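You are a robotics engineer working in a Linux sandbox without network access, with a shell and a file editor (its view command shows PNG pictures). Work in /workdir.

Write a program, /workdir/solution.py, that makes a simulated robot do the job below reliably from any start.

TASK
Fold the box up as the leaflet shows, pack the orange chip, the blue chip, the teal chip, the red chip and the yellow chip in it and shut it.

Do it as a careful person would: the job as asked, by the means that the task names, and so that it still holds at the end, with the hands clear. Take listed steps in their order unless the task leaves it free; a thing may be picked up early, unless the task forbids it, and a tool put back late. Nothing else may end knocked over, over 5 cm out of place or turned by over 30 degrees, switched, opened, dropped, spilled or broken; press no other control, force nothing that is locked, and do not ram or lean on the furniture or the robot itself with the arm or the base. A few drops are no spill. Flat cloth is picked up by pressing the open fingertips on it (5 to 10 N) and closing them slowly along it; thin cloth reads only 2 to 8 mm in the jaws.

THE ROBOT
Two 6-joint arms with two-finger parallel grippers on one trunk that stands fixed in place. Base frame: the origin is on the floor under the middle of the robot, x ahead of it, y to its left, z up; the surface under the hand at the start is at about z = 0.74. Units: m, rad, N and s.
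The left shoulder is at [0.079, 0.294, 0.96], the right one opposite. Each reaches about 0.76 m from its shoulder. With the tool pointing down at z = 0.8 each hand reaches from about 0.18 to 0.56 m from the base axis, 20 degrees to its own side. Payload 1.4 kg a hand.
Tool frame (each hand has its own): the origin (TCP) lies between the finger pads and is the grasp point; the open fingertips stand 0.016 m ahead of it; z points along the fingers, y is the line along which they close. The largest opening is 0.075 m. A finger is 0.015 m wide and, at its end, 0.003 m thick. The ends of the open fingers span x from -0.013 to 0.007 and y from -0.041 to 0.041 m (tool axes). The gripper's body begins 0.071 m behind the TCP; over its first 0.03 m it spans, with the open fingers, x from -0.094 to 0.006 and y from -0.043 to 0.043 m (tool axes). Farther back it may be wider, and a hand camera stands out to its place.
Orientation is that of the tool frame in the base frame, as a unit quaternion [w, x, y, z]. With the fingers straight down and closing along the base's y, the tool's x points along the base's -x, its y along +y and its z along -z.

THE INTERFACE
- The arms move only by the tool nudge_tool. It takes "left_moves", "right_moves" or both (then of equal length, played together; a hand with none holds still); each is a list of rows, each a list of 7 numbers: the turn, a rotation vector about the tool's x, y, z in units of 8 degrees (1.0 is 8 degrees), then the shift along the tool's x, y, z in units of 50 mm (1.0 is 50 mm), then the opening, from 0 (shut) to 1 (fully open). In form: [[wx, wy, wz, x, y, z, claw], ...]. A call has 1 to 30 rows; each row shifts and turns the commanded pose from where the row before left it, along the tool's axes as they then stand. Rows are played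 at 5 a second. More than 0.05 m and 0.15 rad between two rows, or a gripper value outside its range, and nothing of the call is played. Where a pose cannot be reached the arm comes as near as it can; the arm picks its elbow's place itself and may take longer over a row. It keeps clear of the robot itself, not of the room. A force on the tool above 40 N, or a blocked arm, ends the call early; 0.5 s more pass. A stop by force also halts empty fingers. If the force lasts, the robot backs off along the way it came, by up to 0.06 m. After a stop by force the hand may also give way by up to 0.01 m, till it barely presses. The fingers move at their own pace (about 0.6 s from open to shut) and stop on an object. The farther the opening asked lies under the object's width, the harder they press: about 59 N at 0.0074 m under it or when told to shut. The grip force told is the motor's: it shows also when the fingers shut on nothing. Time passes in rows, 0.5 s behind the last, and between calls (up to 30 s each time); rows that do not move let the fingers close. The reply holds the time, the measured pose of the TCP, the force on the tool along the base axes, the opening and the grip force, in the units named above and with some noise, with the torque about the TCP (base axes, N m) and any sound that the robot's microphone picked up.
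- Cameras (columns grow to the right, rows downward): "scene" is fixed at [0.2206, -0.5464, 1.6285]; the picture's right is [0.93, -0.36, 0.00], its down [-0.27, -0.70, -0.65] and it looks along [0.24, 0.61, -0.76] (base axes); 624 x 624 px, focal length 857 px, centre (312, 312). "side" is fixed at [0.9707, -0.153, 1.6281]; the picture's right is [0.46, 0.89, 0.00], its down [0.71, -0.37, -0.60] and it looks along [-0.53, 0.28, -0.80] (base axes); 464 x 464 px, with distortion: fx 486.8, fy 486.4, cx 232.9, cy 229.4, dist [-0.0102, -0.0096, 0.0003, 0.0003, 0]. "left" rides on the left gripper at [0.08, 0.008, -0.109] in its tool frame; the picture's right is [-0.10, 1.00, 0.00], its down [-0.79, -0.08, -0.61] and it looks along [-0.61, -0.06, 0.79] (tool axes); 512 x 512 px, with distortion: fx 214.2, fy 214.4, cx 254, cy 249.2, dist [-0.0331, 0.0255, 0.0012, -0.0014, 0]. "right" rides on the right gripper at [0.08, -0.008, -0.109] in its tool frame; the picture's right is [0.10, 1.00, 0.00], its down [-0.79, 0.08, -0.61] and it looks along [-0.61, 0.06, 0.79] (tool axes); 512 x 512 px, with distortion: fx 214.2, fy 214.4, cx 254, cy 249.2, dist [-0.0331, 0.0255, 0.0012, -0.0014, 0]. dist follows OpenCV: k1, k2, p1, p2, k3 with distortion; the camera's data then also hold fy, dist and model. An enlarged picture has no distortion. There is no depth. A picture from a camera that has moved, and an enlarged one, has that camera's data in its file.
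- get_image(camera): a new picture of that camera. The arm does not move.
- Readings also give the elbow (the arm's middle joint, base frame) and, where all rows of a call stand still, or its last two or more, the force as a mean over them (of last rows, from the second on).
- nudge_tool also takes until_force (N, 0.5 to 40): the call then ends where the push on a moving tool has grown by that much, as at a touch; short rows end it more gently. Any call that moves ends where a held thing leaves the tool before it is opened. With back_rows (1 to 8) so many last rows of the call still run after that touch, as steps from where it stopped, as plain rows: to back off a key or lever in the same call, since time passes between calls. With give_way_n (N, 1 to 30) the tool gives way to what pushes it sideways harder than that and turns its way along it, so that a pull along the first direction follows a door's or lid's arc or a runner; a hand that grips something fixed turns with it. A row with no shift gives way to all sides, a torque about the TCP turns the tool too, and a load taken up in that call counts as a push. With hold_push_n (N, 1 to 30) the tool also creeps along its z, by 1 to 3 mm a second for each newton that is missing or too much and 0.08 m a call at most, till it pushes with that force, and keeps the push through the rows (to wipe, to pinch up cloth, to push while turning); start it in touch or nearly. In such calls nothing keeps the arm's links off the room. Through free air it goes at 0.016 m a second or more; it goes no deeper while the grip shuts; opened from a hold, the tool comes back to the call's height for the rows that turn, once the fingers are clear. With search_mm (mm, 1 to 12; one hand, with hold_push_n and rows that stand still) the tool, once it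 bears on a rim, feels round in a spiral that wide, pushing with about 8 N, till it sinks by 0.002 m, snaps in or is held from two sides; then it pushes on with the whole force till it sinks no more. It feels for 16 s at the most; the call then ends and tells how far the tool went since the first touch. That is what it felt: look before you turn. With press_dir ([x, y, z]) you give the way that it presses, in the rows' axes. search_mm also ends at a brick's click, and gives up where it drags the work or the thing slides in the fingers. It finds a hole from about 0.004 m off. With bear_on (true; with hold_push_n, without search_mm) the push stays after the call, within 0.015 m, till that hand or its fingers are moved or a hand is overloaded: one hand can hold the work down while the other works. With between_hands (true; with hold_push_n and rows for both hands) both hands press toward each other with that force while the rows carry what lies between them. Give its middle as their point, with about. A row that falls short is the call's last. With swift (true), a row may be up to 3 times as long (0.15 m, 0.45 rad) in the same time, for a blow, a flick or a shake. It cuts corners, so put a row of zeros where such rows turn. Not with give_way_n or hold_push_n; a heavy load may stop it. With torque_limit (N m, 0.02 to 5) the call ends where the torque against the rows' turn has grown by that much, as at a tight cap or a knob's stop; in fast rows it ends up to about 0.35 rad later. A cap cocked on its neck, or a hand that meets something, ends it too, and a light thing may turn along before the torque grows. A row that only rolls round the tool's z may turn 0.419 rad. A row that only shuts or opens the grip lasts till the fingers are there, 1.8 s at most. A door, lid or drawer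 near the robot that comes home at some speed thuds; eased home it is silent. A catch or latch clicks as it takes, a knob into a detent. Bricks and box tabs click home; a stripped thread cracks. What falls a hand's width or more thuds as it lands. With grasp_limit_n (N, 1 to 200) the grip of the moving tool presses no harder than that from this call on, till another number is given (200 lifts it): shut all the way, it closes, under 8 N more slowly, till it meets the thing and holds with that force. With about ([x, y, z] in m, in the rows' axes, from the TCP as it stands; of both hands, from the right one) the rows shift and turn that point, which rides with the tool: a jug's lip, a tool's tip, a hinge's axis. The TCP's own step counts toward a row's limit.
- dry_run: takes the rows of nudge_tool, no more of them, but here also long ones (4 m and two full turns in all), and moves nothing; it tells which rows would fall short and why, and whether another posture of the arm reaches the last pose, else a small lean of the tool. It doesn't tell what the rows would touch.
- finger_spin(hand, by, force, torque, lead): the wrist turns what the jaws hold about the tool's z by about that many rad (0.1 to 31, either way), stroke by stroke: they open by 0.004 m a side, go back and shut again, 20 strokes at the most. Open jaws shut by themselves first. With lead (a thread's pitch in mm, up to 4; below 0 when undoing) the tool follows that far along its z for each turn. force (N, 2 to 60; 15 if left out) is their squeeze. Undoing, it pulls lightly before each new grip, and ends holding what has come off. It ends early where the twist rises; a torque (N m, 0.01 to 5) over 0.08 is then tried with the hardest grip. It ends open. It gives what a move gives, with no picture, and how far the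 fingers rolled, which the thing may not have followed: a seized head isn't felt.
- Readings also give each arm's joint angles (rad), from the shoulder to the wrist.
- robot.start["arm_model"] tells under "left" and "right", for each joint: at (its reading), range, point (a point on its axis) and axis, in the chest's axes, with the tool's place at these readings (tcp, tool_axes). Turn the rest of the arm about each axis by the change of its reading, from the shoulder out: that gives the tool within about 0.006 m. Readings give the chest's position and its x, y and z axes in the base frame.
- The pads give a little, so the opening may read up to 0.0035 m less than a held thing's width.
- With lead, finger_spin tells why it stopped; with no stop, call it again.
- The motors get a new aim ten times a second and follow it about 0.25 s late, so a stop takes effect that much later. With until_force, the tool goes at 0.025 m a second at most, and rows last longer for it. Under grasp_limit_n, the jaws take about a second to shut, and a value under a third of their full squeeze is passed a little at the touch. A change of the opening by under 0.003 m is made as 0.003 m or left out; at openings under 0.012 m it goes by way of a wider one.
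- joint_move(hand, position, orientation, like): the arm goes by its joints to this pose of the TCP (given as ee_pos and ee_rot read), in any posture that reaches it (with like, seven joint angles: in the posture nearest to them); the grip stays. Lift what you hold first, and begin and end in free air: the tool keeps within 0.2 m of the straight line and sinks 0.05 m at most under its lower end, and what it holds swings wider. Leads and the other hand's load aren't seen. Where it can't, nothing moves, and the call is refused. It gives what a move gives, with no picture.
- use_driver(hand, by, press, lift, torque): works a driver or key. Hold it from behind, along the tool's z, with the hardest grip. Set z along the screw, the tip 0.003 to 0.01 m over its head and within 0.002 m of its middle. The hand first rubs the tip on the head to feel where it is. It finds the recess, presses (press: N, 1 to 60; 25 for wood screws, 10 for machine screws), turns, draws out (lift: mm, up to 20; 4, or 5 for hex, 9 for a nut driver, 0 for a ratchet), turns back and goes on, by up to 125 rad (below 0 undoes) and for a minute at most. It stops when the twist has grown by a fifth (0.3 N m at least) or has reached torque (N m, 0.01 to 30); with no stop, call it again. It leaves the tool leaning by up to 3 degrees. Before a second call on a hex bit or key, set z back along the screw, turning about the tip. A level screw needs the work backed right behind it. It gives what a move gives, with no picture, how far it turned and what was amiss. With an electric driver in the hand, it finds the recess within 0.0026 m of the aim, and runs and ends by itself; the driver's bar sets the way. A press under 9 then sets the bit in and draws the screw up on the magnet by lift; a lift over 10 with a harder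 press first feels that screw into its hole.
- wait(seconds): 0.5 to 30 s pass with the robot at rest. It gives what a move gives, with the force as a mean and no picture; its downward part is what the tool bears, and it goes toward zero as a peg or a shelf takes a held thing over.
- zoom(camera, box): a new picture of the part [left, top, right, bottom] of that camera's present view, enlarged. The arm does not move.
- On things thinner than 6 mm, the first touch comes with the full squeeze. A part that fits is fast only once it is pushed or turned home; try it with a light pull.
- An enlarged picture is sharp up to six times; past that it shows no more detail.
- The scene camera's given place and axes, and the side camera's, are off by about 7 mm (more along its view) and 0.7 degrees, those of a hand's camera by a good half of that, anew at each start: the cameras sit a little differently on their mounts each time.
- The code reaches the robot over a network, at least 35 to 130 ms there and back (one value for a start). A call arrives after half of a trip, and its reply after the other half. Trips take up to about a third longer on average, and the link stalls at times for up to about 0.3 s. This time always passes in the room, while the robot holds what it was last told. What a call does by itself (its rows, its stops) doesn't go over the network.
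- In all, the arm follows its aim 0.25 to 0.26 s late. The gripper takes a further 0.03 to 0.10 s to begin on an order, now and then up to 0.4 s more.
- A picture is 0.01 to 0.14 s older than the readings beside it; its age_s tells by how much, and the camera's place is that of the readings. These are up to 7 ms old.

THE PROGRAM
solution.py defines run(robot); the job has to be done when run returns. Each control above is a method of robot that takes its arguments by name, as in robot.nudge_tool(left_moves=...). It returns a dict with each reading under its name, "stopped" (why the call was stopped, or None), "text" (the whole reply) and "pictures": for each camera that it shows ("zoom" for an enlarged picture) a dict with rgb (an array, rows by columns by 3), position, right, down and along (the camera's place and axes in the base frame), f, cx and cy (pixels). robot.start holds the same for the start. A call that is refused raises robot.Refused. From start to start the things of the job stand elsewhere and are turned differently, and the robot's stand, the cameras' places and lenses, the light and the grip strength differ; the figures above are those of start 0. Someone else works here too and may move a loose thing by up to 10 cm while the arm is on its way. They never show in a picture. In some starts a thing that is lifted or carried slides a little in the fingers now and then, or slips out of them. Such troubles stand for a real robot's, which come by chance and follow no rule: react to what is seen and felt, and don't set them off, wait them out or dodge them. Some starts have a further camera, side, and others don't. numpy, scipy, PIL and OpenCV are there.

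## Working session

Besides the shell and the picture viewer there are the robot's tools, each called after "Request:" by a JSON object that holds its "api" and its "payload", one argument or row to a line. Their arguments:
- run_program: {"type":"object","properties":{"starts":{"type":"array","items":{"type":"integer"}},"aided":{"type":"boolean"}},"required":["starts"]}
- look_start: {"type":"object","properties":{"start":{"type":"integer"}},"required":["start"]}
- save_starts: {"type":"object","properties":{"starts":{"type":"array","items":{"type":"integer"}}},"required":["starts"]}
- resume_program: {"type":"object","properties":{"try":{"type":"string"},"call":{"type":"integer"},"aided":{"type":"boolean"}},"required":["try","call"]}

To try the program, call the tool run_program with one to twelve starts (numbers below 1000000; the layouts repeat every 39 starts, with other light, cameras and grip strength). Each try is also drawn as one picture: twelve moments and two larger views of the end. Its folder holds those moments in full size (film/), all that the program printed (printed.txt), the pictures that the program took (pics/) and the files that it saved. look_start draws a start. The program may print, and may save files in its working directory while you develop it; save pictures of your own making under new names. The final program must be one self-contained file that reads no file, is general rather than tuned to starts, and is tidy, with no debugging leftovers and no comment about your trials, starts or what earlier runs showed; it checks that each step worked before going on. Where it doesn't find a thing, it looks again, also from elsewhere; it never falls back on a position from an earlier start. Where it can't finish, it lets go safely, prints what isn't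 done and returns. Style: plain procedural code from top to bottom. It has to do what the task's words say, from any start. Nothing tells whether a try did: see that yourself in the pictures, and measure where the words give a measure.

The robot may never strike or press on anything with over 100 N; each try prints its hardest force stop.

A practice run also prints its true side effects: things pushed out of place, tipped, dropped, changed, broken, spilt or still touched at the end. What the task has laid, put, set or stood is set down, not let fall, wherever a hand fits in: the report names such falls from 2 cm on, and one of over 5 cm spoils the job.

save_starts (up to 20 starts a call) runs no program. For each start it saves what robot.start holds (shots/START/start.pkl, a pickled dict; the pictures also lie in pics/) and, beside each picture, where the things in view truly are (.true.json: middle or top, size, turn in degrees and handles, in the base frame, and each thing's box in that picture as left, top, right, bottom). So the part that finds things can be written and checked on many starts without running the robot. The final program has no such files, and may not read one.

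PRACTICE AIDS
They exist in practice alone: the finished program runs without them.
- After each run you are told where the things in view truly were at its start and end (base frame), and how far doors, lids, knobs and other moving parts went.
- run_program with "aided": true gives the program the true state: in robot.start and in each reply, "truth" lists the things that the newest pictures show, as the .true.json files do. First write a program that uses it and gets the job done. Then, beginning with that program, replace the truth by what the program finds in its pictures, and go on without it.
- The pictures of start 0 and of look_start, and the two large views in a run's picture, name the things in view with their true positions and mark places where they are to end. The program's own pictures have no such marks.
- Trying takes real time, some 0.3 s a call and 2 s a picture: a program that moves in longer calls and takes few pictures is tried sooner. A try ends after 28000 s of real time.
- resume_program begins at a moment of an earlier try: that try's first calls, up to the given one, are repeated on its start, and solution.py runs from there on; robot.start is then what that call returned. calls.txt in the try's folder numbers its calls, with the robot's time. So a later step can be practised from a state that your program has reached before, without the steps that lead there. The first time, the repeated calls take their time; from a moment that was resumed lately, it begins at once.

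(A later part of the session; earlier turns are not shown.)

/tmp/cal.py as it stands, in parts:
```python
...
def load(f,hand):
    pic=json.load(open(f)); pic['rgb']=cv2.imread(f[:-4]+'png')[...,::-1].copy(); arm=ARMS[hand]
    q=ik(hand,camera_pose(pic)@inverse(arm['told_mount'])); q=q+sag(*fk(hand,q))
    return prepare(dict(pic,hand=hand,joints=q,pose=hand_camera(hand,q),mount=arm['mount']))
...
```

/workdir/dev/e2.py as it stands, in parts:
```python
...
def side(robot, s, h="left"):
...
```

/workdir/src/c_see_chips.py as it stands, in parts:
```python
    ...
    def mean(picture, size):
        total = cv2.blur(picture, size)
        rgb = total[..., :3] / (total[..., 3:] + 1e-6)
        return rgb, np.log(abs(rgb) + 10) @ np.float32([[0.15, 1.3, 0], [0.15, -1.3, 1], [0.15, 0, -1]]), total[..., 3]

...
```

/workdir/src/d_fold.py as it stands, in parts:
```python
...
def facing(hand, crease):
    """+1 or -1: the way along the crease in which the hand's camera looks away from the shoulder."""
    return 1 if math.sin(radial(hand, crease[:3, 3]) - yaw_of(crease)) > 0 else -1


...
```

```bash
cd /workdir; cat > /tmp/an2.py <<'EOF'
import pickle,numpy as np,warnings; warnings.simplefilter('ignore')
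from scipy.optimize import minimize
res=pickle.load(open('/tmp/res.pkl','rb'))
def feats(r,l='e2'):
    (top,bot),facing,side,mid=r[l]; s=np.sort(np.nan_to_num(top,nan=.2).mean(1)); (t1,b1),*_=r['e1']
    b=np.nan_to_num(b1[facing.argmax()],nan=0).mean() if facing.max()>.15 else .1
    dark=np.clip(mid.mean()-side[facing.argmax()].mean(),0,.4)
    return [r['w'],s.mean(),s[:2].mean(),b,dark,np.isfinite(top).mean()]
best={}
for r in res:
    if r['who']==r['colour'] and r['w']>best.get((r['case'],r['colour']),dict(w=0))['w']: best[r['case'],r['colour']]=r
true=list(best.values()); false=[r for r in res if r['near'] is None and not (r['name'][:3]=='358' and r['kind']=='chip' and (r['colour'] not in('orange','yellow') or r['colour']=='orange' and r['rank']==0 and r['name'][4:]=='985'))]
X=np.array([feats(r) for r in true+false]); y=np.r_[np.ones(len(true)),np.zeros(len(false))]; sp=np.array([5 if r['name'][:3] in('353','358') else 1 for r in true+false])
for use in ([0],[0,1],[0,2],[0,1,2],[0,2,4],[0,2,3],[0,2,3,4],[0,1,2,3,4,5]):
    A=np.c_[X[:,use],np.ones(len(X))]; f=lambda w:(sp*np.logaddexp(0,-(2*y-1)*(A@w))).sum()+.01*w[:-1]@w[:-1]; o=minimize(f,np.zeros(A.shape[1])); w=o.x/o.x[0]; s=A@w
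    print(use,round(o.fun),w.round(2),'miss',(s[y==1]<0).sum(),'false',(s[y==0]>0).sum())
def score(r):
    f=feats(r); return f[0]+.4*f[2]+.25*f[3]+.3*f[4]
def show(r): print(' ',r['name'],r['kind'],r['colour'],r['rank'],'%.2f'%score(r),np.round(feats(r),2))
for c in('orange','yellow','red','teal','blue'):
    print(c,'true',np.percentile([score(r) for r in true if r['colour']==c],[0,2,5,10,50]).round(2),'false',np.percentile([score(r) for r in false if r['colour']==c] or [0],[50,90,99,100]).round(2))
[show(r) for r in sorted(true,key=score)[:10]]; print('false'); [show(r) for r in sorted(false,key=score)[::-1][:8]]
print('special'); [show(r) for r in true if r['name'][:3] in('353','358') and r['colour'] in('orange','yellow') and score(r)<.75]
EOF
python3 /tmp/an2.py | cut -c1-150
```

```text
[0] 347 [ 1.   -0.36] miss 52 false 15
[0, 1] 196 [ 1.    1.24 -0.93] miss 29 false 9
[0, 2] 168 [ 1.    0.99 -0.51] miss 32 false 9
[0, 1, 2] 161 [ 1.    0.56  0.95 -0.74] miss 30 false 4
[0, 2, 4] 160 [ 1.    1.09  0.26 -0.59] miss 35 false 9
[0, 2, 3] 122 [ 1.    1.29  0.51 -0.55] miss 21 false 6
[0, 2, 3, 4] 119 [ 1.    1.4   0.54  0.21 -0.62] miss 21 false 6
[0, 1, 2, 3, 4, 5] 114 [ 1.    0.85  1.29  0.77  0.3  -0.25 -0.81] miss 20 false 5
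orange true [0.38 0.55 0.59 0.67 0.99] false [0.13 0.26 0.47 0.6 ]
yellow true [0.08 0.26 0.38 0.52 0.99] false [0.19 0.34 0.46 0.49]
red true [0.14 0.44 0.55 0.64 1.  ] false [0.07 0.21 0.27 0.28]
teal true [0.5  0.62 0.67 0.72 0.97] false [0. 0. 0. 0.]
blue true [0.22 0.54 0.68 0.77 1.09] false [0.14 0.23 0.29 0.29]
  129_293/0815 chip yellow 0 0.08 [ 0.08  0.39  0.13 -0.19  0.    0.65]
  128_258/0813 chip yellow 0 0.10 [0.07 0.26 0.08 0.   0.   0.4 ]
  124_105/0740 chip red 0 0.14 [ 0.09  0.32  0.2  -0.13  0.    0.38]
  129_302/0752 chip yellow 0 0.15 [ 0.15  0.09 -0.24  0.39  0.    0.8 ]
  128_267/0839 chip blue 1 0.22 [ 0.26  0.01 -0.29 -0.05  0.32  1.  ]
  130_339/0798 chip red 0 0.24 [ 0.19  0.39  0.2  -0.13  0.    0.38]
  112_68/0772 chip yellow 0 0.25 [0.22 0.26 0.06 0.03 0.   0.4 ]
  129_310/0895 chip yellow 2 0.28 [0.13 0.38 0.06 0.   0.4  0.98]
  124_80/0845 chip red 0 0.28 [0.26 0.14 0.01 0.   0.06 0.48]
  128_213/0816 chip yellow 0 0.32 [0.1  0.38 0.27 0.   0.4  0.35]
false
  129_304/0770 chip orange 1 0.60 [0.35 0.42 0.02 0.47 0.4  1.  ]
  353/909 chip orange 0 0.59 [0.41 0.5  0.1  0.1  0.4  1.  ]
  130_316/0761 chip orange 1 0.58 [ 0.39  0.42 -0.03  0.32  0.4   1.  ]
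  129_287/0108 board orange 1 0.49 [0.31 0.48 0.08 0.13 0.4  1.  ]
  130_316/0101 board orange 1 0.49 [ 0.36  0.36  0.03 -0.01  0.4   1.  ]
  123_74/0977 chip yellow 1 0.49 [0.16 0.64 0.4  0.42 0.2  1.  ]
  129_291/0098 board yellow 3 0.49 [0.2  0.23 0.12 0.46 0.4  1.  ]
  129_304/0757 chip orange 1 0.48 [ 0.36  0.41 -0.01  0.04  0.4   1.  ]
special
  358/118 board orange 1 0.59 [0.25 0.69 0.54 0.01 0.4  1.  ]
  358/118 board yellow 0 0.63 [ 0.39  0.62  0.37 -0.09  0.4   1.  ]
  358/122 board orange 0 0.56 [0.31 0.5  0.12 0.32 0.4  1.  ]
  358/933 chip yellow 0 0.74 [0.37 0.57 0.41 0.33 0.4  0.82]
  358/982 chip yellow 0 0.73 [ 0.41  0.73  0.49 -0.02  0.4   1.  ]
  358/985 chip yellow 0 0.58 [ 0.41  0.6   0.26 -0.24  0.4   1.  ]
  358/988 chip yellow 0 0.58 [ 0.34  0.55  0.3  -0.02  0.4   1.  ]
  353/882 chip orange 1 0.54 [0.3  0.4  0.05 0.4  0.4  1.  ]
  353/896 chip yellow 0 0.60 [0.34 0.51 0.34 0.02 0.4  0.72]
```

```bash
cd /workdir; cmp solution.py old/final_131.py && echo same; cat src/c_see_chips.py; cat src/c_to_look.py
```

```text
same
# ---------------------------------------------------------------- seeing the chips

CHIP_WIDTH, CHIP_HEIGHT = 0.05, 0.016
BOARD_HALF, BOARD_HEIGHT = np.array([0.09, 0.13]), 0.009
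HUES = {"red": 4, "orange": 25, "yellow": 44, "teal": 173, "blue": 207}
BOARD = {}
CHIPS = {}


def in_box(point, border=0.0):
    x, y, _ = apply(inverse(BOX["pose"]), point)
    return abs(x) < 0.095 - border and abs(y) < 0.064 - border


def on_board(points, border=0.0):
    """The share of these points that lie over the chips' board, or within border of it."""
    return (abs(apply(inverse(BOARD["pose"]), points)[:, :2]) < BOARD_HALF + border).all(1).mean()


def bed(point):
    """The height of the underside of a chip that lies here."""
    if in_box(point):
        return TABLE + CARD
    return TABLE + BOARD_HEIGHT * min(1, 1.4 * on_board([point + (x, y, 0) for x in (-0.02, 0, 0.02) for y in (-0.02, 0, 0.02)]))


def colour_numbers(rgb):
    """For each pixel the place in HUES of its colour, or -1. Bright light bleaches orange and yellow toward higher hues."""
    hue, saturation, value = cv2.split(cv2.cvtColor(rgb / 255, cv2.COLOR_RGB2HSV))
    hue = hue - 28 * (0.8 - saturation) * ((hue > 16) & (hue < 90))
    off = abs((hue[..., None] - np.float32(list(HUES.values())) + 180) % 360 - 180)
    nearest = off.argmin(2)
    least = np.where(value > 0.93, np.take((0.3, 0.28, 0.1, 0.2, 0.2), nearest), np.take((0.4, 0.54, 0.42, 0.3, 0.3), nearest))
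    return np.where((off.min(2) < 20) & (saturation > least), nearest, -1)


def squares(view, plane, reach, yaws, step):
    """For each colour, the worth and the pose of the square on this plane that looks most like a chip's top."""
    n, half = round((reach + CHIP_WIDTH) / step), round(CHIP_WIDTH / 2 / step)
    grid = np.dstack([*np.meshgrid(*[np.arange(-n, n + 1) * step] * 2), np.zeros((2 * n + 1,) * 2)])
    uv = np.float32(project(view, apply(inverse(view["pose"]) @ plane, grid)))
    frames = np.array(list(panel_frames(BOX["pose"], BOX["angles"]).values()))
    shown = ~hidden(apply(plane, grid).reshape(-1, 3), view["pose"][:3, 3], frames).reshape(grid.shape[:2])
    shown = shown * cv2.remap(np.float32(view["free"]), uv, None, cv2.INTER_NEAREST)
    rgb = cv2.remap(cv2.GaussianBlur(np.float32(view["rgb"]), (0, 0), 0.8), uv, None, cv2.INTER_LINEAR)
    top = np.float32(np.dstack([rgb * shown[..., None], shown]))
    edge, length = max(1, round(0.002 / step)), half // 3 * 2 + 1

    def mean(picture, size):
        total = cv2.blur(picture, size)
        rgb = total[..., :3] / (total[..., 3:] + 1e-6)
        return rgb, np.log(abs(rgb) + 10) @ np.float32([[0.15, 1.3, 0], [0.15, -1.3, 1], [0.15, 0, -1]]), total[..., 3]

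    best = {}
    for yaw in yaws:
        picture = cv2.warpAffine(top, cv2.getRotationMatrix2D((n, n), math.degrees(yaw), 1), top.shape[:2])
        rgb, middle, filled = mean(picture, (2 * (half - edge) + 1,) * 2)
        total = count = 0
        for axis in (0, 1):
            _, strip, whole = mean(picture, (length, edge)[::1 - 2 * axis] if edge % 2 else (length, edge + 1)[::1 - 2 * axis])
            for side in (1, -1):
                def at(values, inset, along):
                    return np.roll(values, (side * (half - inset), along), (axis, 1 - axis))

                for along in (-half * 3 // 5, 0, half * 3 // 5):
                    inner, good = at(strip, edge, along), np.minimum(at(whole, edge, along), at(whole, -edge, along)) > 0.9
                    contrast, uneven = (np.linalg.norm(inner - other, axis=2) for other in (at(strip, -edge, along), middle))
                    total, count = total + good * (np.sqrt(np.minimum(contrast, 0.6)) - 1.5 * np.minimum(uneven, 0.6)), count + good
        worth, numbers = np.where(filled > 0.45, total / (0.7 * count + 3.6), -1), colour_numbers(rgb)
        for k, colour in enumerate(HUES):
            own = np.where(numbers == k, worth, -1)
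            v, u = np.unravel_index(own.argmax(), own.shape)
            if own[v, u] > best.get(colour, (0,))[0]:
                best[colour] = (own[v, u], plane @ flat_pose(0, 0, yaw, 0) @ frame(p=grid[v, u]))
    return best


def sight_chip(view, colour, near, reach):
    """The pose of this chip's underside, if the view shows it within reach of near. Bare wood and card can pass for a dull orange."""
    pose = flat_pose(*near[:2], 0)
    for reach, yaws, step in ((reach, range(0, 90, 6), 0.002), (0.014, range(-6, 7, 3), 0.002), (0.003, range(-3, 4), 0.001)):
        pose[2, 3] = bed(pose[:3, 3]) + CHIP_HEIGHT
        worth, pose = squares(view, pose, reach, np.radians(yaws), step).get(colour, (0, pose))
    return lifted(pose, -CHIP_HEIGHT) if worth > {"orange": 0.3, "yellow": 0.25, "red": 0.2}.get(colour, 0.12) else None


def fit_board(view, middle):
    """The pose of the board that lies about here, and the share of its outline that shows on edges."""
    corners = np.array([(1, -1, 0), (1, 1, 0), (-1, 1, 0), (-1, -1, 0)]) * np.r_[BOARD_HALF, 0]
    sides = np.roll(corners, -1, 0) - corners
    points, along = np.concatenate([corners + t * sides for t in np.arange(0.025, 1, 0.05)]), np.tile(sides * 4, (20, 1))

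    def outline(pose):
        return apply(pose, points), along @ pose[:3, :3].T

    start = flat_pose(*middle[:2], 0, TABLE + BOARD_HEIGHT)
    poses = search(view, *outline(start), start, 0.07, 90, 1, 6)
    shares = [read_map(view, 1, *pixels(view, *outline(pose))).mean() / 0.7 for pose in poses]
    return poses[int(np.argmax(shares))], max(shares)
# ---------------------------------------------------------------- calibrating and looking

def find_blank():
    """Look over the table's left half, from one place after another, until the flat blank shows."""
    for x, y, turned in ((0.42, 0.22, 0), (0.42, 0.1, -0.5), (0.42, 0.33, 0.6), (0.55, 0.25, 0), (0.42, 0.45, 0)):
        view = attempt(view_from_above, "left", np.array([x, y, TABLE]), 0.23, turned, 0.16)
        fit = view and fit_blank(view, flat_pose(x, y - MIDDLE[1], 0), 0.2, 180)
        if fit:
            BOX["pose"] = shifted(fit["pose"], (view["pose"] - fit["view"]["pose"])[:3, 3] * (1, 1, 0))
            return
    raise Stuck("the blank is not to be seen")


def survey_poses(hand, count):
    """Tool poses of all sorts from which the hand's camera sees the flat blank, in an order that keeps the ways short."""
    rng, poses = np.random.default_rng(len(hand) + count), []
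    for k in range(4000):
        target = apply(BOX["pose"], (rng.uniform(-0.06, 0.06), rng.uniform(-0.06, 0.16), 0))
        wide = k / 4000
        T = view_pose(hand, target, rng.uniform(0.24, 0.34 + 0.6 * wide), radial(hand, target) + rng.uniform(-1.5, 1.5),
                      rng.uniform(-0.35, 0.7), rng.uniform(-0.65, 0.65))
        if 0.09 < T[2, 3] - TABLE < 0.26 and 0.29 < T[0, 3] < 0.5 and abs(T[1, 3] - SHOULDER[hand][1]) < 0.45 and margin(hand, T) > 0.2:
            poses.append(T)
        if len(poses) == count:
            break
    return sorted(poses, key=lambda T: ik(hand, T)[5])


def fit_arms(sightings):
    """Fit both arms' joint offsets, camera mounts and stands, and the blank's place, to the cameras' sightings of the blank."""
    start = BOX["pose"]
    spread = np.r_[np.tile(np.r_[np.radians([0.7, 0.5, 0.5, 2, 2, 2, 0.3, 0.3, 0.3]), [0.003] * 3, 0.005, 0.005], 2), 0.1, 0.1, 0.3]

    def errors(x):
        x = x * spread
        for hand, own in zip(SHOULDER, (x[:14], x[14:28])):
            ARMS[hand].update(offsets=own[:6], mount=ARMS[hand]["told_mount"] @ twist(own[6:12]), shift=frame(p=(*own[12:], 0)))
        BOX["pose"] = start @ flat_pose(*x[28:], z=0)
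        return np.array([weight @ twist_of(inverse(BOX["pose"] @ seen) @ hand_camera(hand, q)) for hand, q, seen, weight in sightings])

    def robust(x):
        e = errors(x)
        size = np.sum(e * e, 1, keepdims=True) / 12 + 1e-9
        return np.r_[(e * np.sqrt(np.log1p(size) / size)).ravel(), x]

    x = least_squares(lambda x: np.r_[errors(x).ravel() * 0.3, x], np.zeros(31), max_nfev=6).x
    return np.linalg.norm(errors(least_squares(robust, x, max_nfev=12).x), axis=1)


def sight_blank(hand, count, sightings):
    for T in survey_poses(hand, count):
        if can_go(hand, [T]):
            move(hand, [T] * 3, OPEN)
            view = take_view(hand, apply(BOX["pose"], OUTLINE * 1.15))
            fit = fit_blank(view, BOX["pose"], 0.07, 12)
            if fit:
                noise = np.linalg.inv(fit["information"][:6, :6]) + np.diag(np.repeat([D(0.12), 0.0006], 3) ** 2)
                sightings.append((hand, view["joints"], inverse(fit["pose"]) @ fit["view"]["pose"], np.linalg.cholesky(np.linalg.inv(noise)).T))
                if sum(s[0] == hand for s in sightings) in (1, 2, 4):
                    fit_arms(sightings)
    park(hand)


def calibrate():
    """Find the blank, and learn from views of it where the hands and their cameras really are."""
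    for _ in range(3):
        park("right")
        find_blank()
        park("left")
        sightings = []
        for hand, count in (("left", 10), ("right", 14), ("left", 6)):
            sight_blank(hand, count, sightings)
        if len(sightings) >= 12:
            errors, hands = fit_arms(sightings), np.array([s[0] for s in sightings])
            if all((errors[hands == hand] < 6).sum() >= max(6, 0.75 * (hands == hand).sum()) for hand in SHOULDER):
                return
    raise Stuck("the hands' cameras do not agree on the blank")


def viewpoints(hand, names):
    """Where to aim for these creases, and the turns from the radial to look from: first across the crease, then unlike that."""
    target = apply(BOX["pose"], (0, 0.03, 0.01))
    if not names:
        return target, [0, 0.6, -0.6, 0]
    crease = apply(panel_frames(BOX["pose"], BOX["angles"])[names[0]], PANELS[names[0]][1])
    target = target + 0.7 * (crease - target)
    if hand == "right" or "ear" in names[0]:
        return target, [0, 0.6, -0.6, 0]
    across = {turned: math.cos(radial(hand, target) + turned - yaw_of(crease_frame(names[0], BOX["pose"]))) for turned in (0, 0.5, -0.5, 1, -1)}
    first = max(across, key=lambda turned: abs(across[turned]) + 0.25 * (across[turned] < 0) - 0.25 * abs(turned))
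    return target, [first] + sorted(across, key=lambda turned: -abs(across[turned] - across[first]) - 0.2 * abs(turned - first))[:3]


def look(*names, hand="left"):
    """Bring the box's pose and these creases' angles up to date, looking again from elsewhere in doubt. Gives the last view."""
    height, fits = 0.11 if BOX["angles"]["back wall"] < 10 and "back wall" not in names else 0.17, []
    for k in range(4):
        target, turns = viewpoints(hand, names)
        view = attempt(view_from_above, hand, target, 0.19 if fits or k % 2 == 0 else 0.28, turns[k], height)
        found = view and fit_box(view, names)
        if not found:
            continue
        doubt = np.linalg.norm((found["pose"] - BOX["pose"])[:3, 3]) > 0.05 or found["share"] < 0.56
        fits.append(found)
        fit, lead = fit_creases(fits, names) if names else (found, math.inf)
        BOX["pose"] = fit["pose"]
        if not doubt and lead > 10 or len(fits) == 3:
            break
    if not fits:
        raise Stuck("the box is not to be seen")
    BOX["angles"] = {name: min(angle, most(name)) for name, angle in fit["angles"].items()}
    return fit["view"]


def find_board():
    """Find the chips, and under them their board."""
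    middle = np.array([0.42, -0.08, TABLE + BOARD_HEIGHT + CHIP_HEIGHT])
    for turned in (0, 0.5, -0.5, 0):
        view = view_from_above("right", middle, 0.24, turned)
        seen = squares(view, flat_pose(*middle[:2], 0, middle[2]), 0.26, np.radians(range(0, 90, 6)), 0.002)
        seen = {colour: pose[:3, 3] for colour, (worth, pose) in seen.items() if worth > 0.28}
        CHIPS.update(seen)
        if seen:
            middle = np.median(list(seen.values()), 0)
            BOARD["pose"], share = fit_board(view, middle)
            if len(seen) == len(HUES) and share > 0.4:
                break
    park("right")
    if not BOARD:
        raise Stuck("the chips are not to be seen")


def find_chip(hand, colour):
    """The pose of a chip's underside: from close by where it was last seen, else from farther off and from other sides."""
    places = [(CHIPS.get(colour, BOARD["pose"][:3, 3]), 0.13, 0), (BOARD["pose"][:3, 3], 0.24, 0.5), (BOX["pose"][:3, 3], 0.2, 0),
              (BOARD["pose"][:3, 3], 0.24, -0.5), (np.array([0.42, 0.05, TABLE]), 0.28, 0), (np.array([0.42, -0.3, TABLE]), 0.28, 0)]
    for middle, reach, turned in places:
        for _ in range(2):
            view = attempt(view_from_above, hand, middle, reach, turned, 0.11 if hand == "right" and middle[1] < 0.1 else 0.17)
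            chip = view and sight_chip(view, colour, middle, reach)
            if chip is None:
                break
            CHIPS[colour] = chip[:3, 3]
            if reach < 0.15 or in_box(CHIPS[colour]):
                return chip
            middle, reach = CHIPS[colour], 0.13
    raise Stuck(f"the {colour} chip is not to be seen")
```

```bash
cd /workdir; cat src/e_pack.py; cat /tmp/f2.py; cat /tmp/an2.py; cat dev/lib.py
```

```text
# ---------------------------------------------------------------- packing

# Where the chips go on the box's floor, in their order: the back row first, then the front row.
SPOTS = {"orange": (-0.044, 0.034), "blue": (0.044, 0.034), "teal": (0, 0.034), "red": (-0.033, -0.022), "yellow": (0.033, -0.022)}
# How far each hand is tipped for a chip, in degrees, best first.
PITCHES = {"right": (36, 44, 20, 8, 52), "left": (10, 22, 36, 44)}
PACKED = {}


def floor_spot(colour):
    """A chip's place on the box's floor; the front row makes way for the back row as that really lies."""
    x, y = SPOTS[colour]
    back_row = [back for _, back in PACKED.values() if back > 0]
    return x, y if y > 0 else np.clip(min(back_row, default=1) - 0.056, y - 0.008, y)


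def packing_hand():
    """The right hand, unless the board keeps the box too far from it."""
    return "right" if radius("right", clear_of_board(FOR_PACKING)[:3, 3]) < 0.62 else "left"


def chip_grip(point, heading, pitch, dz=0.0):
    """The pose of a hand for a chip whose underside has its middle at point; pitch in degrees."""
    return tip_at(point + (0.006 + dz) * UP, tool_axes(heading, D(pitch)), (0.003, 0, TIP))


def chip_spot(hand, colour, pitch):
    """The hand's pose for setting down a chip that it took at this pitch; a chip that has to be tipped lands on one edge first."""
    spot = apply(BOX["pose"], (*floor_spot(colour), CARD / 2))
    needed = far_pitch(hand, spot, min(pitch, 36))
    tipped = math.sin(D(needed - pitch))
    return chip_grip(spot - 0.012 * tipped * BOX["pose"][:3, 1], yaw_of(BOX["pose"]) + math.pi / 2, needed, 0.0005 + abs(tipped) * CHIP_WIDTH / 2)


def make_room(hand):
    """Push the first two chips apart by opening the jaws between them."""
    T = chip_spot(hand, "teal", PITCHES[hand][0])
    hover(hand, T, 0.02, 0.062)
    settle(hand, lifted(T, 0.025))
    move(hand, [T] * 2)
    move(hand, [T] * 6, np.linspace(0.02, 0.057, 6))
    hover(hand, T, 0.05, 0.062)


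def holds_chip(hand):
    return abs(read_gap(hand) - CHIP_WIDTH) < 0.005


def chip_way(start, end):
    """Poses that take a held chip from over start to over end: low, and higher only where it crosses the box's wall."""
    whole = twist_of(inverse(start) @ end)
    poses = [start @ twist(whole * t) for t in np.linspace(0, 1, int(np.linalg.norm(whole[3:]) / 0.018) + 2)]
    apart = [np.linalg.norm(np.maximum(abs(apply(inverse(BOX["pose"]), T[:3, 3])[:2]) - (0.098, 0.07), 0)) for T in poses]
    return [lifted(T, dz) for T, dz in zip(poses, np.interp(apart, (0.055, 0.085), (0.062, 0.03)))]


def set_down(hand, T):
    settle(hand, lifted(T, 0.05), holding=True)
    settle(hand, lifted(T, 0.02), holding=True)
    move(hand, [T] * 3, holding=True)
    move(hand, [T] * 3, 0.055)
    hover(hand, T, None, 0.062)


def put_chip(hand, colour, chip):
    point = chip[:3, 3]
    headings = sorted((yaw_of(chip) + k * math.pi / 2 for k in range(4)), key=lambda a: -math.cos(a - radial(hand, point) - 0.2))
    rise(hand, 0.062)
    for heading, pitch in [(heading, far_pitch(hand, point, least)) for least in PITCHES[hand] for heading in headings[:3]]:
        grip, spot = chip_grip(point, heading, pitch), chip_spot(hand, colour, pitch)
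        way = chip_way(grip, spot)
        if can_go(hand, [lifted(grip, 0.06), lifted(grip, -0.003), *way[::-4][::-1]]):
            break
    else:
        raise Stuck(f"the {colour} chip is out of reach")
    hover(hand, grip, 0.07, 0.062)
    settle(hand, lifted(grip, 0.025))
    move(hand, [grip] * 2)
    move(hand, [grip] * 4, 0, grasp_limit_n=200)
    if not holds_chip(hand):
        raise Blocked("the fingers missed the chip")
    move(hand, way[0], step=0.008, holding=True)
    try:
        move(hand, way, holding=True)
    except Blocked:
        if holds_chip(hand):
            passed = int(np.argmin([np.linalg.norm((T - true_pose(hand))[:3, 3]) for T in way]))
            move(hand, way[passed::-1], holding=True)
            set_down(hand, grip)
        raise
    set_down(hand, spot)


def ready_to_pack():
    """Put the box where it is packed and shut, unless it stands there."""
    station = clear_of_board(FOR_PACKING)
    if not stands_at(station, 0.022, 10):
        park("right")
        bring(station)
        park("left", 0.16)
        look(hand=packing_hand())


def pack(colour):
    hand = packing_hand()
    for tolerance in (0.014, 0.02, 1, 1, 1):
        ready_to_pack()
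        if colour == "teal":
            attempt(make_room, hand)
        attempt(put_chip, hand, colour, find_chip(hand, colour))
        chip = sight_chip(look(hand=hand), colour, BOX["pose"][:3, 3], 0.06)
        if chip is not None and in_box(chip[:3, 3], 0.015):
            CHIPS[colour], PACKED[colour] = chip[:3, 3], apply(inverse(BOX["pose"]), chip[:3, 3])[:2]
            if colour == "yellow" or math.dist(PACKED[colour], floor_spot(colour)) < tolerance:
                return
    raise Stuck(f"the {colour} chip is not in the box")


# ---------------------------------------------------------------- shutting

PRESSER, BRACE, PUSHER = (0.006, -0.035, TIP), (0.006, 0.035, TIP), (-0.003, 0, TIP)


def on_lid(back, lid, along=0.066, lean=None):
    """The left hand with one fingertip on the lid, along from its crease; on a low lid the other one braces the back wall."""
    face = panel_frames(BOX["pose"], {"back wall": back, "lid": lid})["lid"]
    point = (apply(face, (0, 0.114 + along, -CARD / 2)) if back + lid >= 90
             else apply(face, (0, 0.2422, -CARD / 2)) - (0.128 - along) * UP)
    lean = lean or np.interp(lid, (50, 64, 78, 90), (32, 35, 26, 22))
    return tip_at(point, tool_axes(yaw_of(BOX["pose"]), D(28), -D(lean)), PRESSER)


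def in_front(y, z):
    """The right hand as a flat pusher, with the edge of its shut fingers along the front wall."""
    return BOX["pose"] @ tip_at(np.array([0, y, z]), tool_axes(math.pi / 2, D(52)) @ turn(UP * math.pi / 2), PUSHER)


def in_box_frame(hand, point):
    return apply(inverse(BOX["pose"]) @ true_pose(hand), point)


def lower_lid():
    """The right hand keeps the box from sliding while the left raises the back wall and brings the lid most of the way down."""
    hover("right", in_front(-0.095, 0.022), 0, 0.062)
    settle("right", in_front(-0.085, 0.022))
    move("right", in_front(-0.072, 0.022))
    # A lid that is bent already is pushed next to its crease, or its wings would come down on the ears.
    back, lid = BOX["angles"]["back wall"], BOX["angles"]["lid"]
    back, lid, along, lean = (back + lid, 0, 0.1, 32) if lid < 15 else (back, min(lid, 56), 0.006, 12)
    behind = shifted(on_lid(back, lid, along, lean), BOX["pose"][:3, 1] * 0.018)
    move("left", lifted(behind, 0.04), 0.07)
    settle("left", behind)
    move("left", [on_lid(a, lid, along, lean) for a in np.linspace(back, 90, 8)])
    move("left", [on_lid(90, lid + 4 * t, along + (0.066 - along) * t, lean + (32 - lean) * t) for t in (0.3, 0.6, 1, 1)])
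    move("left", [on_lid(90, a) for a in (10, 18, 26, 34, 42, 50, 56, 61, 64) if a > lid + 4])


def tuck_flap(deeper):
    """The right hand bends the flap in while the lid is still high, then both hands go down. Tells whether the flap is inside."""
    def held():
        """How far the box has given way, and the lid's angle, by where the left hand's fingertips are."""
        slack, (_, y, z) = in_box_frame("left", BRACE)[1] - 0.0705, in_box_frame("left", PRESSER)
        return slack, math.degrees(math.atan2(0.069 + slack - y, z - 0.0465))

    def push(flap):
        slack, lid = held()
        _, y, z = apply(panel_frames(np.eye(4), {"back wall": 90, "lid": lid, "flap": flap})["flap"], (0, 0.2652, -CARD / 2))
        T = in_front(y + slack - 0.001 + deeper * (flap > 90), max(z - 0.002, 0.054))
        move("right", [T] * 2, step=0.008)
        correct("right", T, 0.7)

    move("left", [on_lid(90, 64)] * 2)
    move("right", in_front(-0.105, in_box_frame("right", PUSHER)[2] + 0.005))
    for _ in range(2):
        correct("left", on_lid(90, 64), 0.7)
        move("left", [on_lid(90, 64)] * 2)
    move("right", in_front(-0.105, 0.1))
    for flap in (30, 45, 60, 75, 90, 102, 112, 118):
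        push(flap)
    for lid in np.arange(66, 84, 2.5):
        if held()[1] < 75:
            move("left", [on_lid(90, lid)] * 2, load=(2 * UP, PRESSER))
            push(118)
    move("left", [on_lid(90, 82)] * 3, load=(6 * UP, PRESSER))
    ARMS["left"]["trim"], ARMS["right"]["trim"] = ARMS["left"]["bias"], ARMS["right"]["bias"]
    return held()[1] > 78


def leave_lid(T):
    move("left", [shifted(T, z * (UP + BOX["pose"][:3, 1] / 2)) for z in (0, 0.005, 0.01, 0.02, 0.03, 0.05, 0.08)])


def close_lid():
    try:
        lower_lid()
        if not any(tuck_flap(deeper) for deeper in (0, 0.003, 0.005)):
            raise Blocked("the flap does not go in")
    except Blocked:
        if true_pose("left")[2, 3] < TABLE + 0.13:
            leave_lid(true_pose("left"))
        raise
    finally:
        # The right hand may stand under the flap, so it backs out before it rises.
        move("right", in_front(-0.115, in_box_frame("right", PUSHER)[2] + 0.015))
    move("left", [on_lid(90, lid) for lid in (85, 88, 90, 90)], load=(10 * UP, PRESSER))
    wait(20)
    leave_lid(on_lid(90, 90))


def shut():
    if BOX["angles"]["back wall"] + BOX["angles"]["lid"] < 100:
        ready_to_pack()
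    park("left", 0.16)
    for _ in range(3):
        attempt(close_lid)
        park("left")
        BOX["angles"].update(GUESSES[-1])
        look("back wall", "lid", "flap", hand="right")
        if BOX["angles"]["back wall"] > 80 and BOX["angles"]["lid"] > 84:
            return
    raise Stuck("the lid does not stay shut")


# ---------------------------------------------------------------- the job

# Where the box is put for each step, so that the hands reach it: x, y, its turn in degrees, and the room it needs in front.
FOR_SIDES = (0.375, 0.4, -45, 0.17)
FOR_FRONT_EARS = (0.4, 0.28, 22, 0.18)
FOR_FRONT_WALL = (0.345, 0.235, 22, 0.123)
FOR_RIGHT_WING = (0.362, 0.228, 16, 0.08)
FOR_LEFT_WING = (0.35, 0.245, -28, 0.08)
FOR_BACK_WALL = (0.39, 0.25, 0, 0.095)
FOR_PACKING = (0.374, 0.19, -25, 0.072)


def clear_of_board(station):
    """The station's pose, swung about the left shoulder as far as it takes to keep off the chips' board."""
    x, y, degrees, room = station
    front = [(across, -ahead, 0) for across in np.linspace(-0.1, 0.1, 11) for ahead in (room, room - 0.03)]
    poses = [hinge(SHOULDER["left"], UP, D(swing)) @ flat_pose(x, y, D(degrees)) for swing in range(30)]
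    return past_board(next((pose for pose in poses if not on_board(apply(pose, front), 0.01)), poses[-1]), 0.01)


def fold_sides():
    if max(BOX["angles"]["left side"], BOX["angles"]["right side"]) < 76:
        name, station = first_side()
        bring(station, 0.025, how=slide)
        curl(name, 0.045, 79, 150, station)
    station = clear_of_board(FOR_SIDES)
    bring(station)
    for name, want in zip(sorted(("left side", "right side"), key=BOX["angles"].get), (79, 72)):
        curl(name, 0.045, want, 150, station)


def fold_ears():
    for end, station in (("back", FOR_SIDES), ("front", FOR_FRONT_EARS)):
        station = clear_of_board(station)
        bring(station)
        fold_ear(f"right {end} ear", station)
        fold_ear(f"left {end} ear", station)
    for name in ("right side", "left side"):
        attempt(square_up, name)
        look(name)


def fold_front_wall():
    def wrapped():
        return BOX["angles"]["front wall"] > 78 and BOX["angles"]["wall top"] + BOX["angles"]["inner wall"] > 150

    pushes = [(25, 28), (40, 32), (14, 32), (200, 34)]
    for _ in range(10):
        if not wrapped():
            flat = BOX["angles"]["front wall"] < 12
            if flat:
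                BOX["angles"].update({"wall top": BOX["angles"]["wall top"] + BOX["angles"]["inner wall"], "inner wall": 0})
                curl("wall top", 0.0483, 67, 135, clear_of_board(FOR_FRONT_EARS))
            bring(clear_of_board(FOR_FRONT_WALL))
            park("left")
            by_left = BOX["pose"]
            look("front wall", hand="right")
            apart = twist_of(inverse(BOX["pose"]) @ by_left)
            if np.linalg.norm(apart[3:]) < 0.015:
                BOX["pose"] = BOX["pose"] @ twist(apart / 2)
            NOW["clicks"] = 0
            attempt(lift_wall if flat else wrap_wall)
            park("right")
        elif pushes:
            attempt(seat_tabs, *pushes.pop(0))
        look("front wall", "wall top", "inner wall")
        if wrapped() and NOW["clicks"] >= 2:
            BOX.update(wrapped=True, angles={**BOX["angles"], **WRAPPED})
            return
    raise Stuck("the tabs did not click into their slots" if wrapped() else "the front wall does not stay wrapped")


def crease_lid():
    bring(clear_of_board(FOR_RIGHT_WING))
    curl("right wing", 0.037, 86, 155, clear_of_board(FOR_RIGHT_WING))
    curl("left wing", 0.037, 86, 155, clear_of_board(FOR_LEFT_WING))
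    # The flap is left short of square: its spring against the inner wall is what holds the lid shut.
    curl("flap", 0.0366, 55, 112, clear_of_board(FOR_BACK_WALL))


def fold_back_wall():
    raise_back(clear_of_board(FOR_BACK_WALL))


def persist(step, *args):
    """Run a step; where a move between its checked parts is stopped, clear the hands and take the step up again."""
    for _ in range(3):
        try:
            return step(*args)
        except Blocked:
            clear_hands()
    return step(*args)


def clear_hands():
    for hand in ("right", "left"):
        attempt(let_go, hand)
        attempt(park, hand, 0.16)


def run(robot):
    wake(robot)
    steps = [("find the blank", calibrate), ("find the chips", find_board), ("fold the sides", fold_sides), ("fold the ears", fold_ears),
             ("fold the front wall", fold_front_wall),
             ("crease the wings and the flap", crease_lid), ("raise the back wall", fold_back_wall),
             *[(f"pack the {colour} chip", pack, colour) for colour in SPOTS], ("shut the lid", shut)]
    for done, (_, step, *args) in enumerate(steps):
        try:
            persist(step, *args)
        except Exception as trouble:
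            print(f"Stopped: {trouble}. Not done: {', '.join(name for name, *_ in steps[done:])}.")
            break
    else:
        print("The box is folded, packed and shut.")
    clear_hands()
exec(open('/workdir/dev/lib.py').read())
from multiprocessing import Pool
cases=pickle.load(open('/tmp/small.pkl','rb'))
src=open('/workdir/src/c_see_chips.py').read()
src=src.replace("value > 0.93","value > 0.86").replace("return np.where((off.min(2) < 20) & (saturation > least), nearest, -1)","return np.where((value > 0.86) & (saturation < 0.28) & (nearest > 0) & (nearest < 3), 2, np.where((off.min(2) < 20) & (saturation > least), nearest, -1))")
src=src.replace("    best = {}\n","    best = {c: [] for c in HUES}\n").replace('''            v, u = np.unravel_index(own.argmax(), own.shape)
            if own[v, u] > best.get(colour, (0,))[0]:
                best[colour] = (own[v, u], plane @ flat_pose(0, 0, yaw, 0) @ frame(p=grid[v, u]))
''','''            for _ in range(3):
                v, u = np.unravel_index(own.argmax(), own.shape)
                if own[v,u] > 0.05: best[colour].append((own[v, u], plane @ flat_pose(0, 0, yaw, 0) @ frame(p=grid[v, u]), rgb[v,u]))
                own[max(v-8,0):v+8,max(u-8,0):u+8]=-1
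''')
exec(src)
corners=np.array([(1,-1,0),(1,1,0),(-1,1,0),(-1,-1,0)])*.025; sides=np.roll(corners,-1,0)-corners
P=np.stack([corners+t*sides for t in np.linspace(.08,.92,10)],1); AL=np.repeat(sides[:,None]*20,10,1)
def edges(v,pose,level):
    frames=np.array(list(panel_frames(BOX["pose"],BOX["angles"]).values())); eye=v['pose'][:3,3]; out=[]
    for dz in (0,-.016):
        p=apply(lifted(pose,dz),P.reshape(-1,3)); uv,ac=pixels(v,p,AL.reshape(-1,3)@pose[:3,:3].T); val=read_map(v,level,uv,ac)/.7
        ij=np.clip(uv+.5,0,511).astype(int); seen=~hidden(p,eye,frames)&v['free'][ij[:,1],ij[:,0]]
        out.append(np.where(seen,val,np.nan).reshape(4,10))
    facing=np.array([ (apply(inverse(pose),eye)[:2]-(corners[k]+sides[k]/2)[:2])@np.array([sides[k][1],-sides[k][0]])*20/np.linalg.norm(eye-pose[:3,3]) for k in range(4)])
    g=np.log(cv2.GaussianBlur(v['rgb'],(0,0),.8).astype(np.float32)+10); 
    def col(p):
        uv=np.clip(project(v,apply(inverse(v['pose']),p))+.5,0,511).astype(int); return np.median(g[uv[...,1],uv[...,0]],-2)
    return out,facing,col(apply(lifted(pose,-.008),P)),col(apply(pose,P.reshape(-1,3)*.7))
def one(k):
    c=cases[k]; v=prepare(dict(c['view'])); BOX.update(c['box']); BOARD.update(c['board'] or dict(pose=flat_pose(.42,-.08,0)))
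    z=TABLE+(.019 if c['kind']=='look' else .025); r=squares(v,flat_pose(*c['near'][:2],0,z),c['reach'],np.radians(range(0,90,6)),.002); out=[]
    for colour,L in r.items():
        kept=[]
        for w,p,rgb in sorted(L,key=lambda x:-x[0]):
            if all(np.linalg.norm((p-q[1])[:2,3])>.015 for q in kept) and len(kept)<5: kept.append((w,p,rgb))
        for rank,(w,p,rgb) in enumerate(kept):
            p2=search(v,apply(p,P.reshape(-1,3)),AL.reshape(-1,3)@p[:3,:3].T,p,.003,4,2,1)[0]
            who=[n for n,t in c['T'].items() if np.linalg.norm(p[:2,3]-t[0][:2])<.016 and abs((yaw_of(p)-t[1]+D(45))%D(90)-D(45))<D(10)]
            near=[n for n,t in c['T'].items() if np.linalg.norm(p[:2,3]-t[0][:2])<.04]
            out.append(dict(case=k,name=c['name'],kind=c['kind'],colour=colour,rank=rank,w=w,rgb=rgb,pose=p2,who=who[0] if who else None,near=near[0] if near else None,e1=edges(v,p2,1),e2=edges(v,p2,2)))
    return out
with Pool(2) as p: res=sum(p.map(one,range(len(cases)),4),[])
pickle.dump(res,open('/tmp/res.pkl','wb')); print(len(res))
import pickle,numpy as np,warnings; warnings.simplefilter('ignore')
from scipy.optimize import minimize
res=pickle.load(open('/tmp/res.pkl','rb'))
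def feats(r,l='e2'):
    (top,bot),facing,side,mid=r[l]; s=np.sort(np.nan_to_num(top,nan=.2).mean(1)); (t1,b1),*_=r['e1']
    b=np.nan_to_num(b1[facing.argmax()],nan=0).mean() if facing.max()>.15 else .1
    dark=np.clip(mid.mean()-side[facing.argmax()].mean(),0,.4)
    return [r['w'],s.mean(),s[:2].mean(),b,dark,np.isfinite(top).mean()]
best={}
for r in res:
    if r['who']==r['colour'] and r['w']>best.get((r['case'],r['colour']),dict(w=0))['w']: best[r['case'],r['colour']]=r
true=list(best.values()); false=[r for r in res if r['near'] is None and not (r['name'][:3]=='358' and r['kind']=='chip' and (r['colour'] not in('orange','yellow') or r['colour']=='orange' and r['rank']==0 and r['name'][4:]=='985'))]
X=np.array([feats(r) for r in true+false]); y=np.r_[np.ones(len(true)),np.zeros(len(false))]; sp=np.array([5 if r['name'][:3] in('353','358') else 1 for r in true+false])
for use in ([0],[0,1],[0,2],[0,1,2],[0,2,4],[0,2,3],[0,2,3,4],[0,1,2,3,4,5]):
    A=np.c_[X[:,use],np.ones(len(X))]; f=lambda w:(sp*np.logaddexp(0,-(2*y-1)*(A@w))).sum()+.01*w[:-1]@w[:-1]; o=minimize(f,np.zeros(A.shape[1])); w=o.x/o.x[0]; s=A@w
    print(use,round(o.fun),w.round(2),'miss',(s[y==1]<0).sum(),'false',(s[y==0]>0).sum())
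def score(r):
    f=feats(r); return f[0]+.4*f[2]+.25*f[3]+.3*f[4]
def show(r): print(' ',r['name'],r['kind'],r['colour'],r['rank'],'%.2f'%score(r),np.round(feats(r),2))
for c in('orange','yellow','red','teal','blue'):
    print(c,'true',np.percentile([score(r) for r in true if r['colour']==c],[0,2,5,10,50]).round(2),'false',np.percentile([score(r) for r in false if r['colour']==c] or [0],[50,90,99,100]).round(2))
[show(r) for r in sorted(true,key=score)[:10]]; print('false'); [show(r) for r in sorted(false,key=score)[::-1][:8]]
print('special'); [show(r) for r in true if r['name'][:3] in('353','358') and r['colour'] in('orange','yellow') and score(r)<.75]
import glob,pickle,time,sys,os
for f in ("a_geom","b_arm","c_cam","c_see_box","c_see_chips","c_to_look"):
    if os.path.exists(f"/workdir/src/{f}.py"): exec(compile(open(f"/workdir/src/{f}.py").read(),f,"exec"))
cv2.setNumThreads(1)
def load(f):
    d=pickle.load(open(f,'rb')); return d
def draw(view,pose,angles,fits=None,k=2,cam=None):
    im=cv2.resize(view["rgb"],None,fx=k,fy=k,interpolation=cv2.INTER_CUBIC); v=dict(view,pose=view["pose"] if cam is None else cam)
    p,a,s=edge_points(pose,angles,v["pose"][:3,3]); uv=pixels(v,p,a)[0]
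    for i in np.flatnonzero(s):
        if abs(uv[i]).max()<2000: cv2.circle(im,tuple(np.int32((uv[i]+.5)*k)),1,(0,255,0) if fits is None or fits[i] else (255,0,0),-1)
    return im
def mont(ims,cols,out="/tmp/m.png",size=None):
    if size: ims=[cv2.resize(i,(size,size),interpolation=cv2.INTER_AREA) for i in ims]
    ims=ims+[ims[0]*0]*(-len(ims)%cols); cv2.imwrite(out,np.vstack([np.hstack(ims[i:i+cols]) for i in range(0,len(ims),cols)])[...,::-1])
def ab(n): return ''.join(w[0] for w in n.split()) if ' ' in n else n
```

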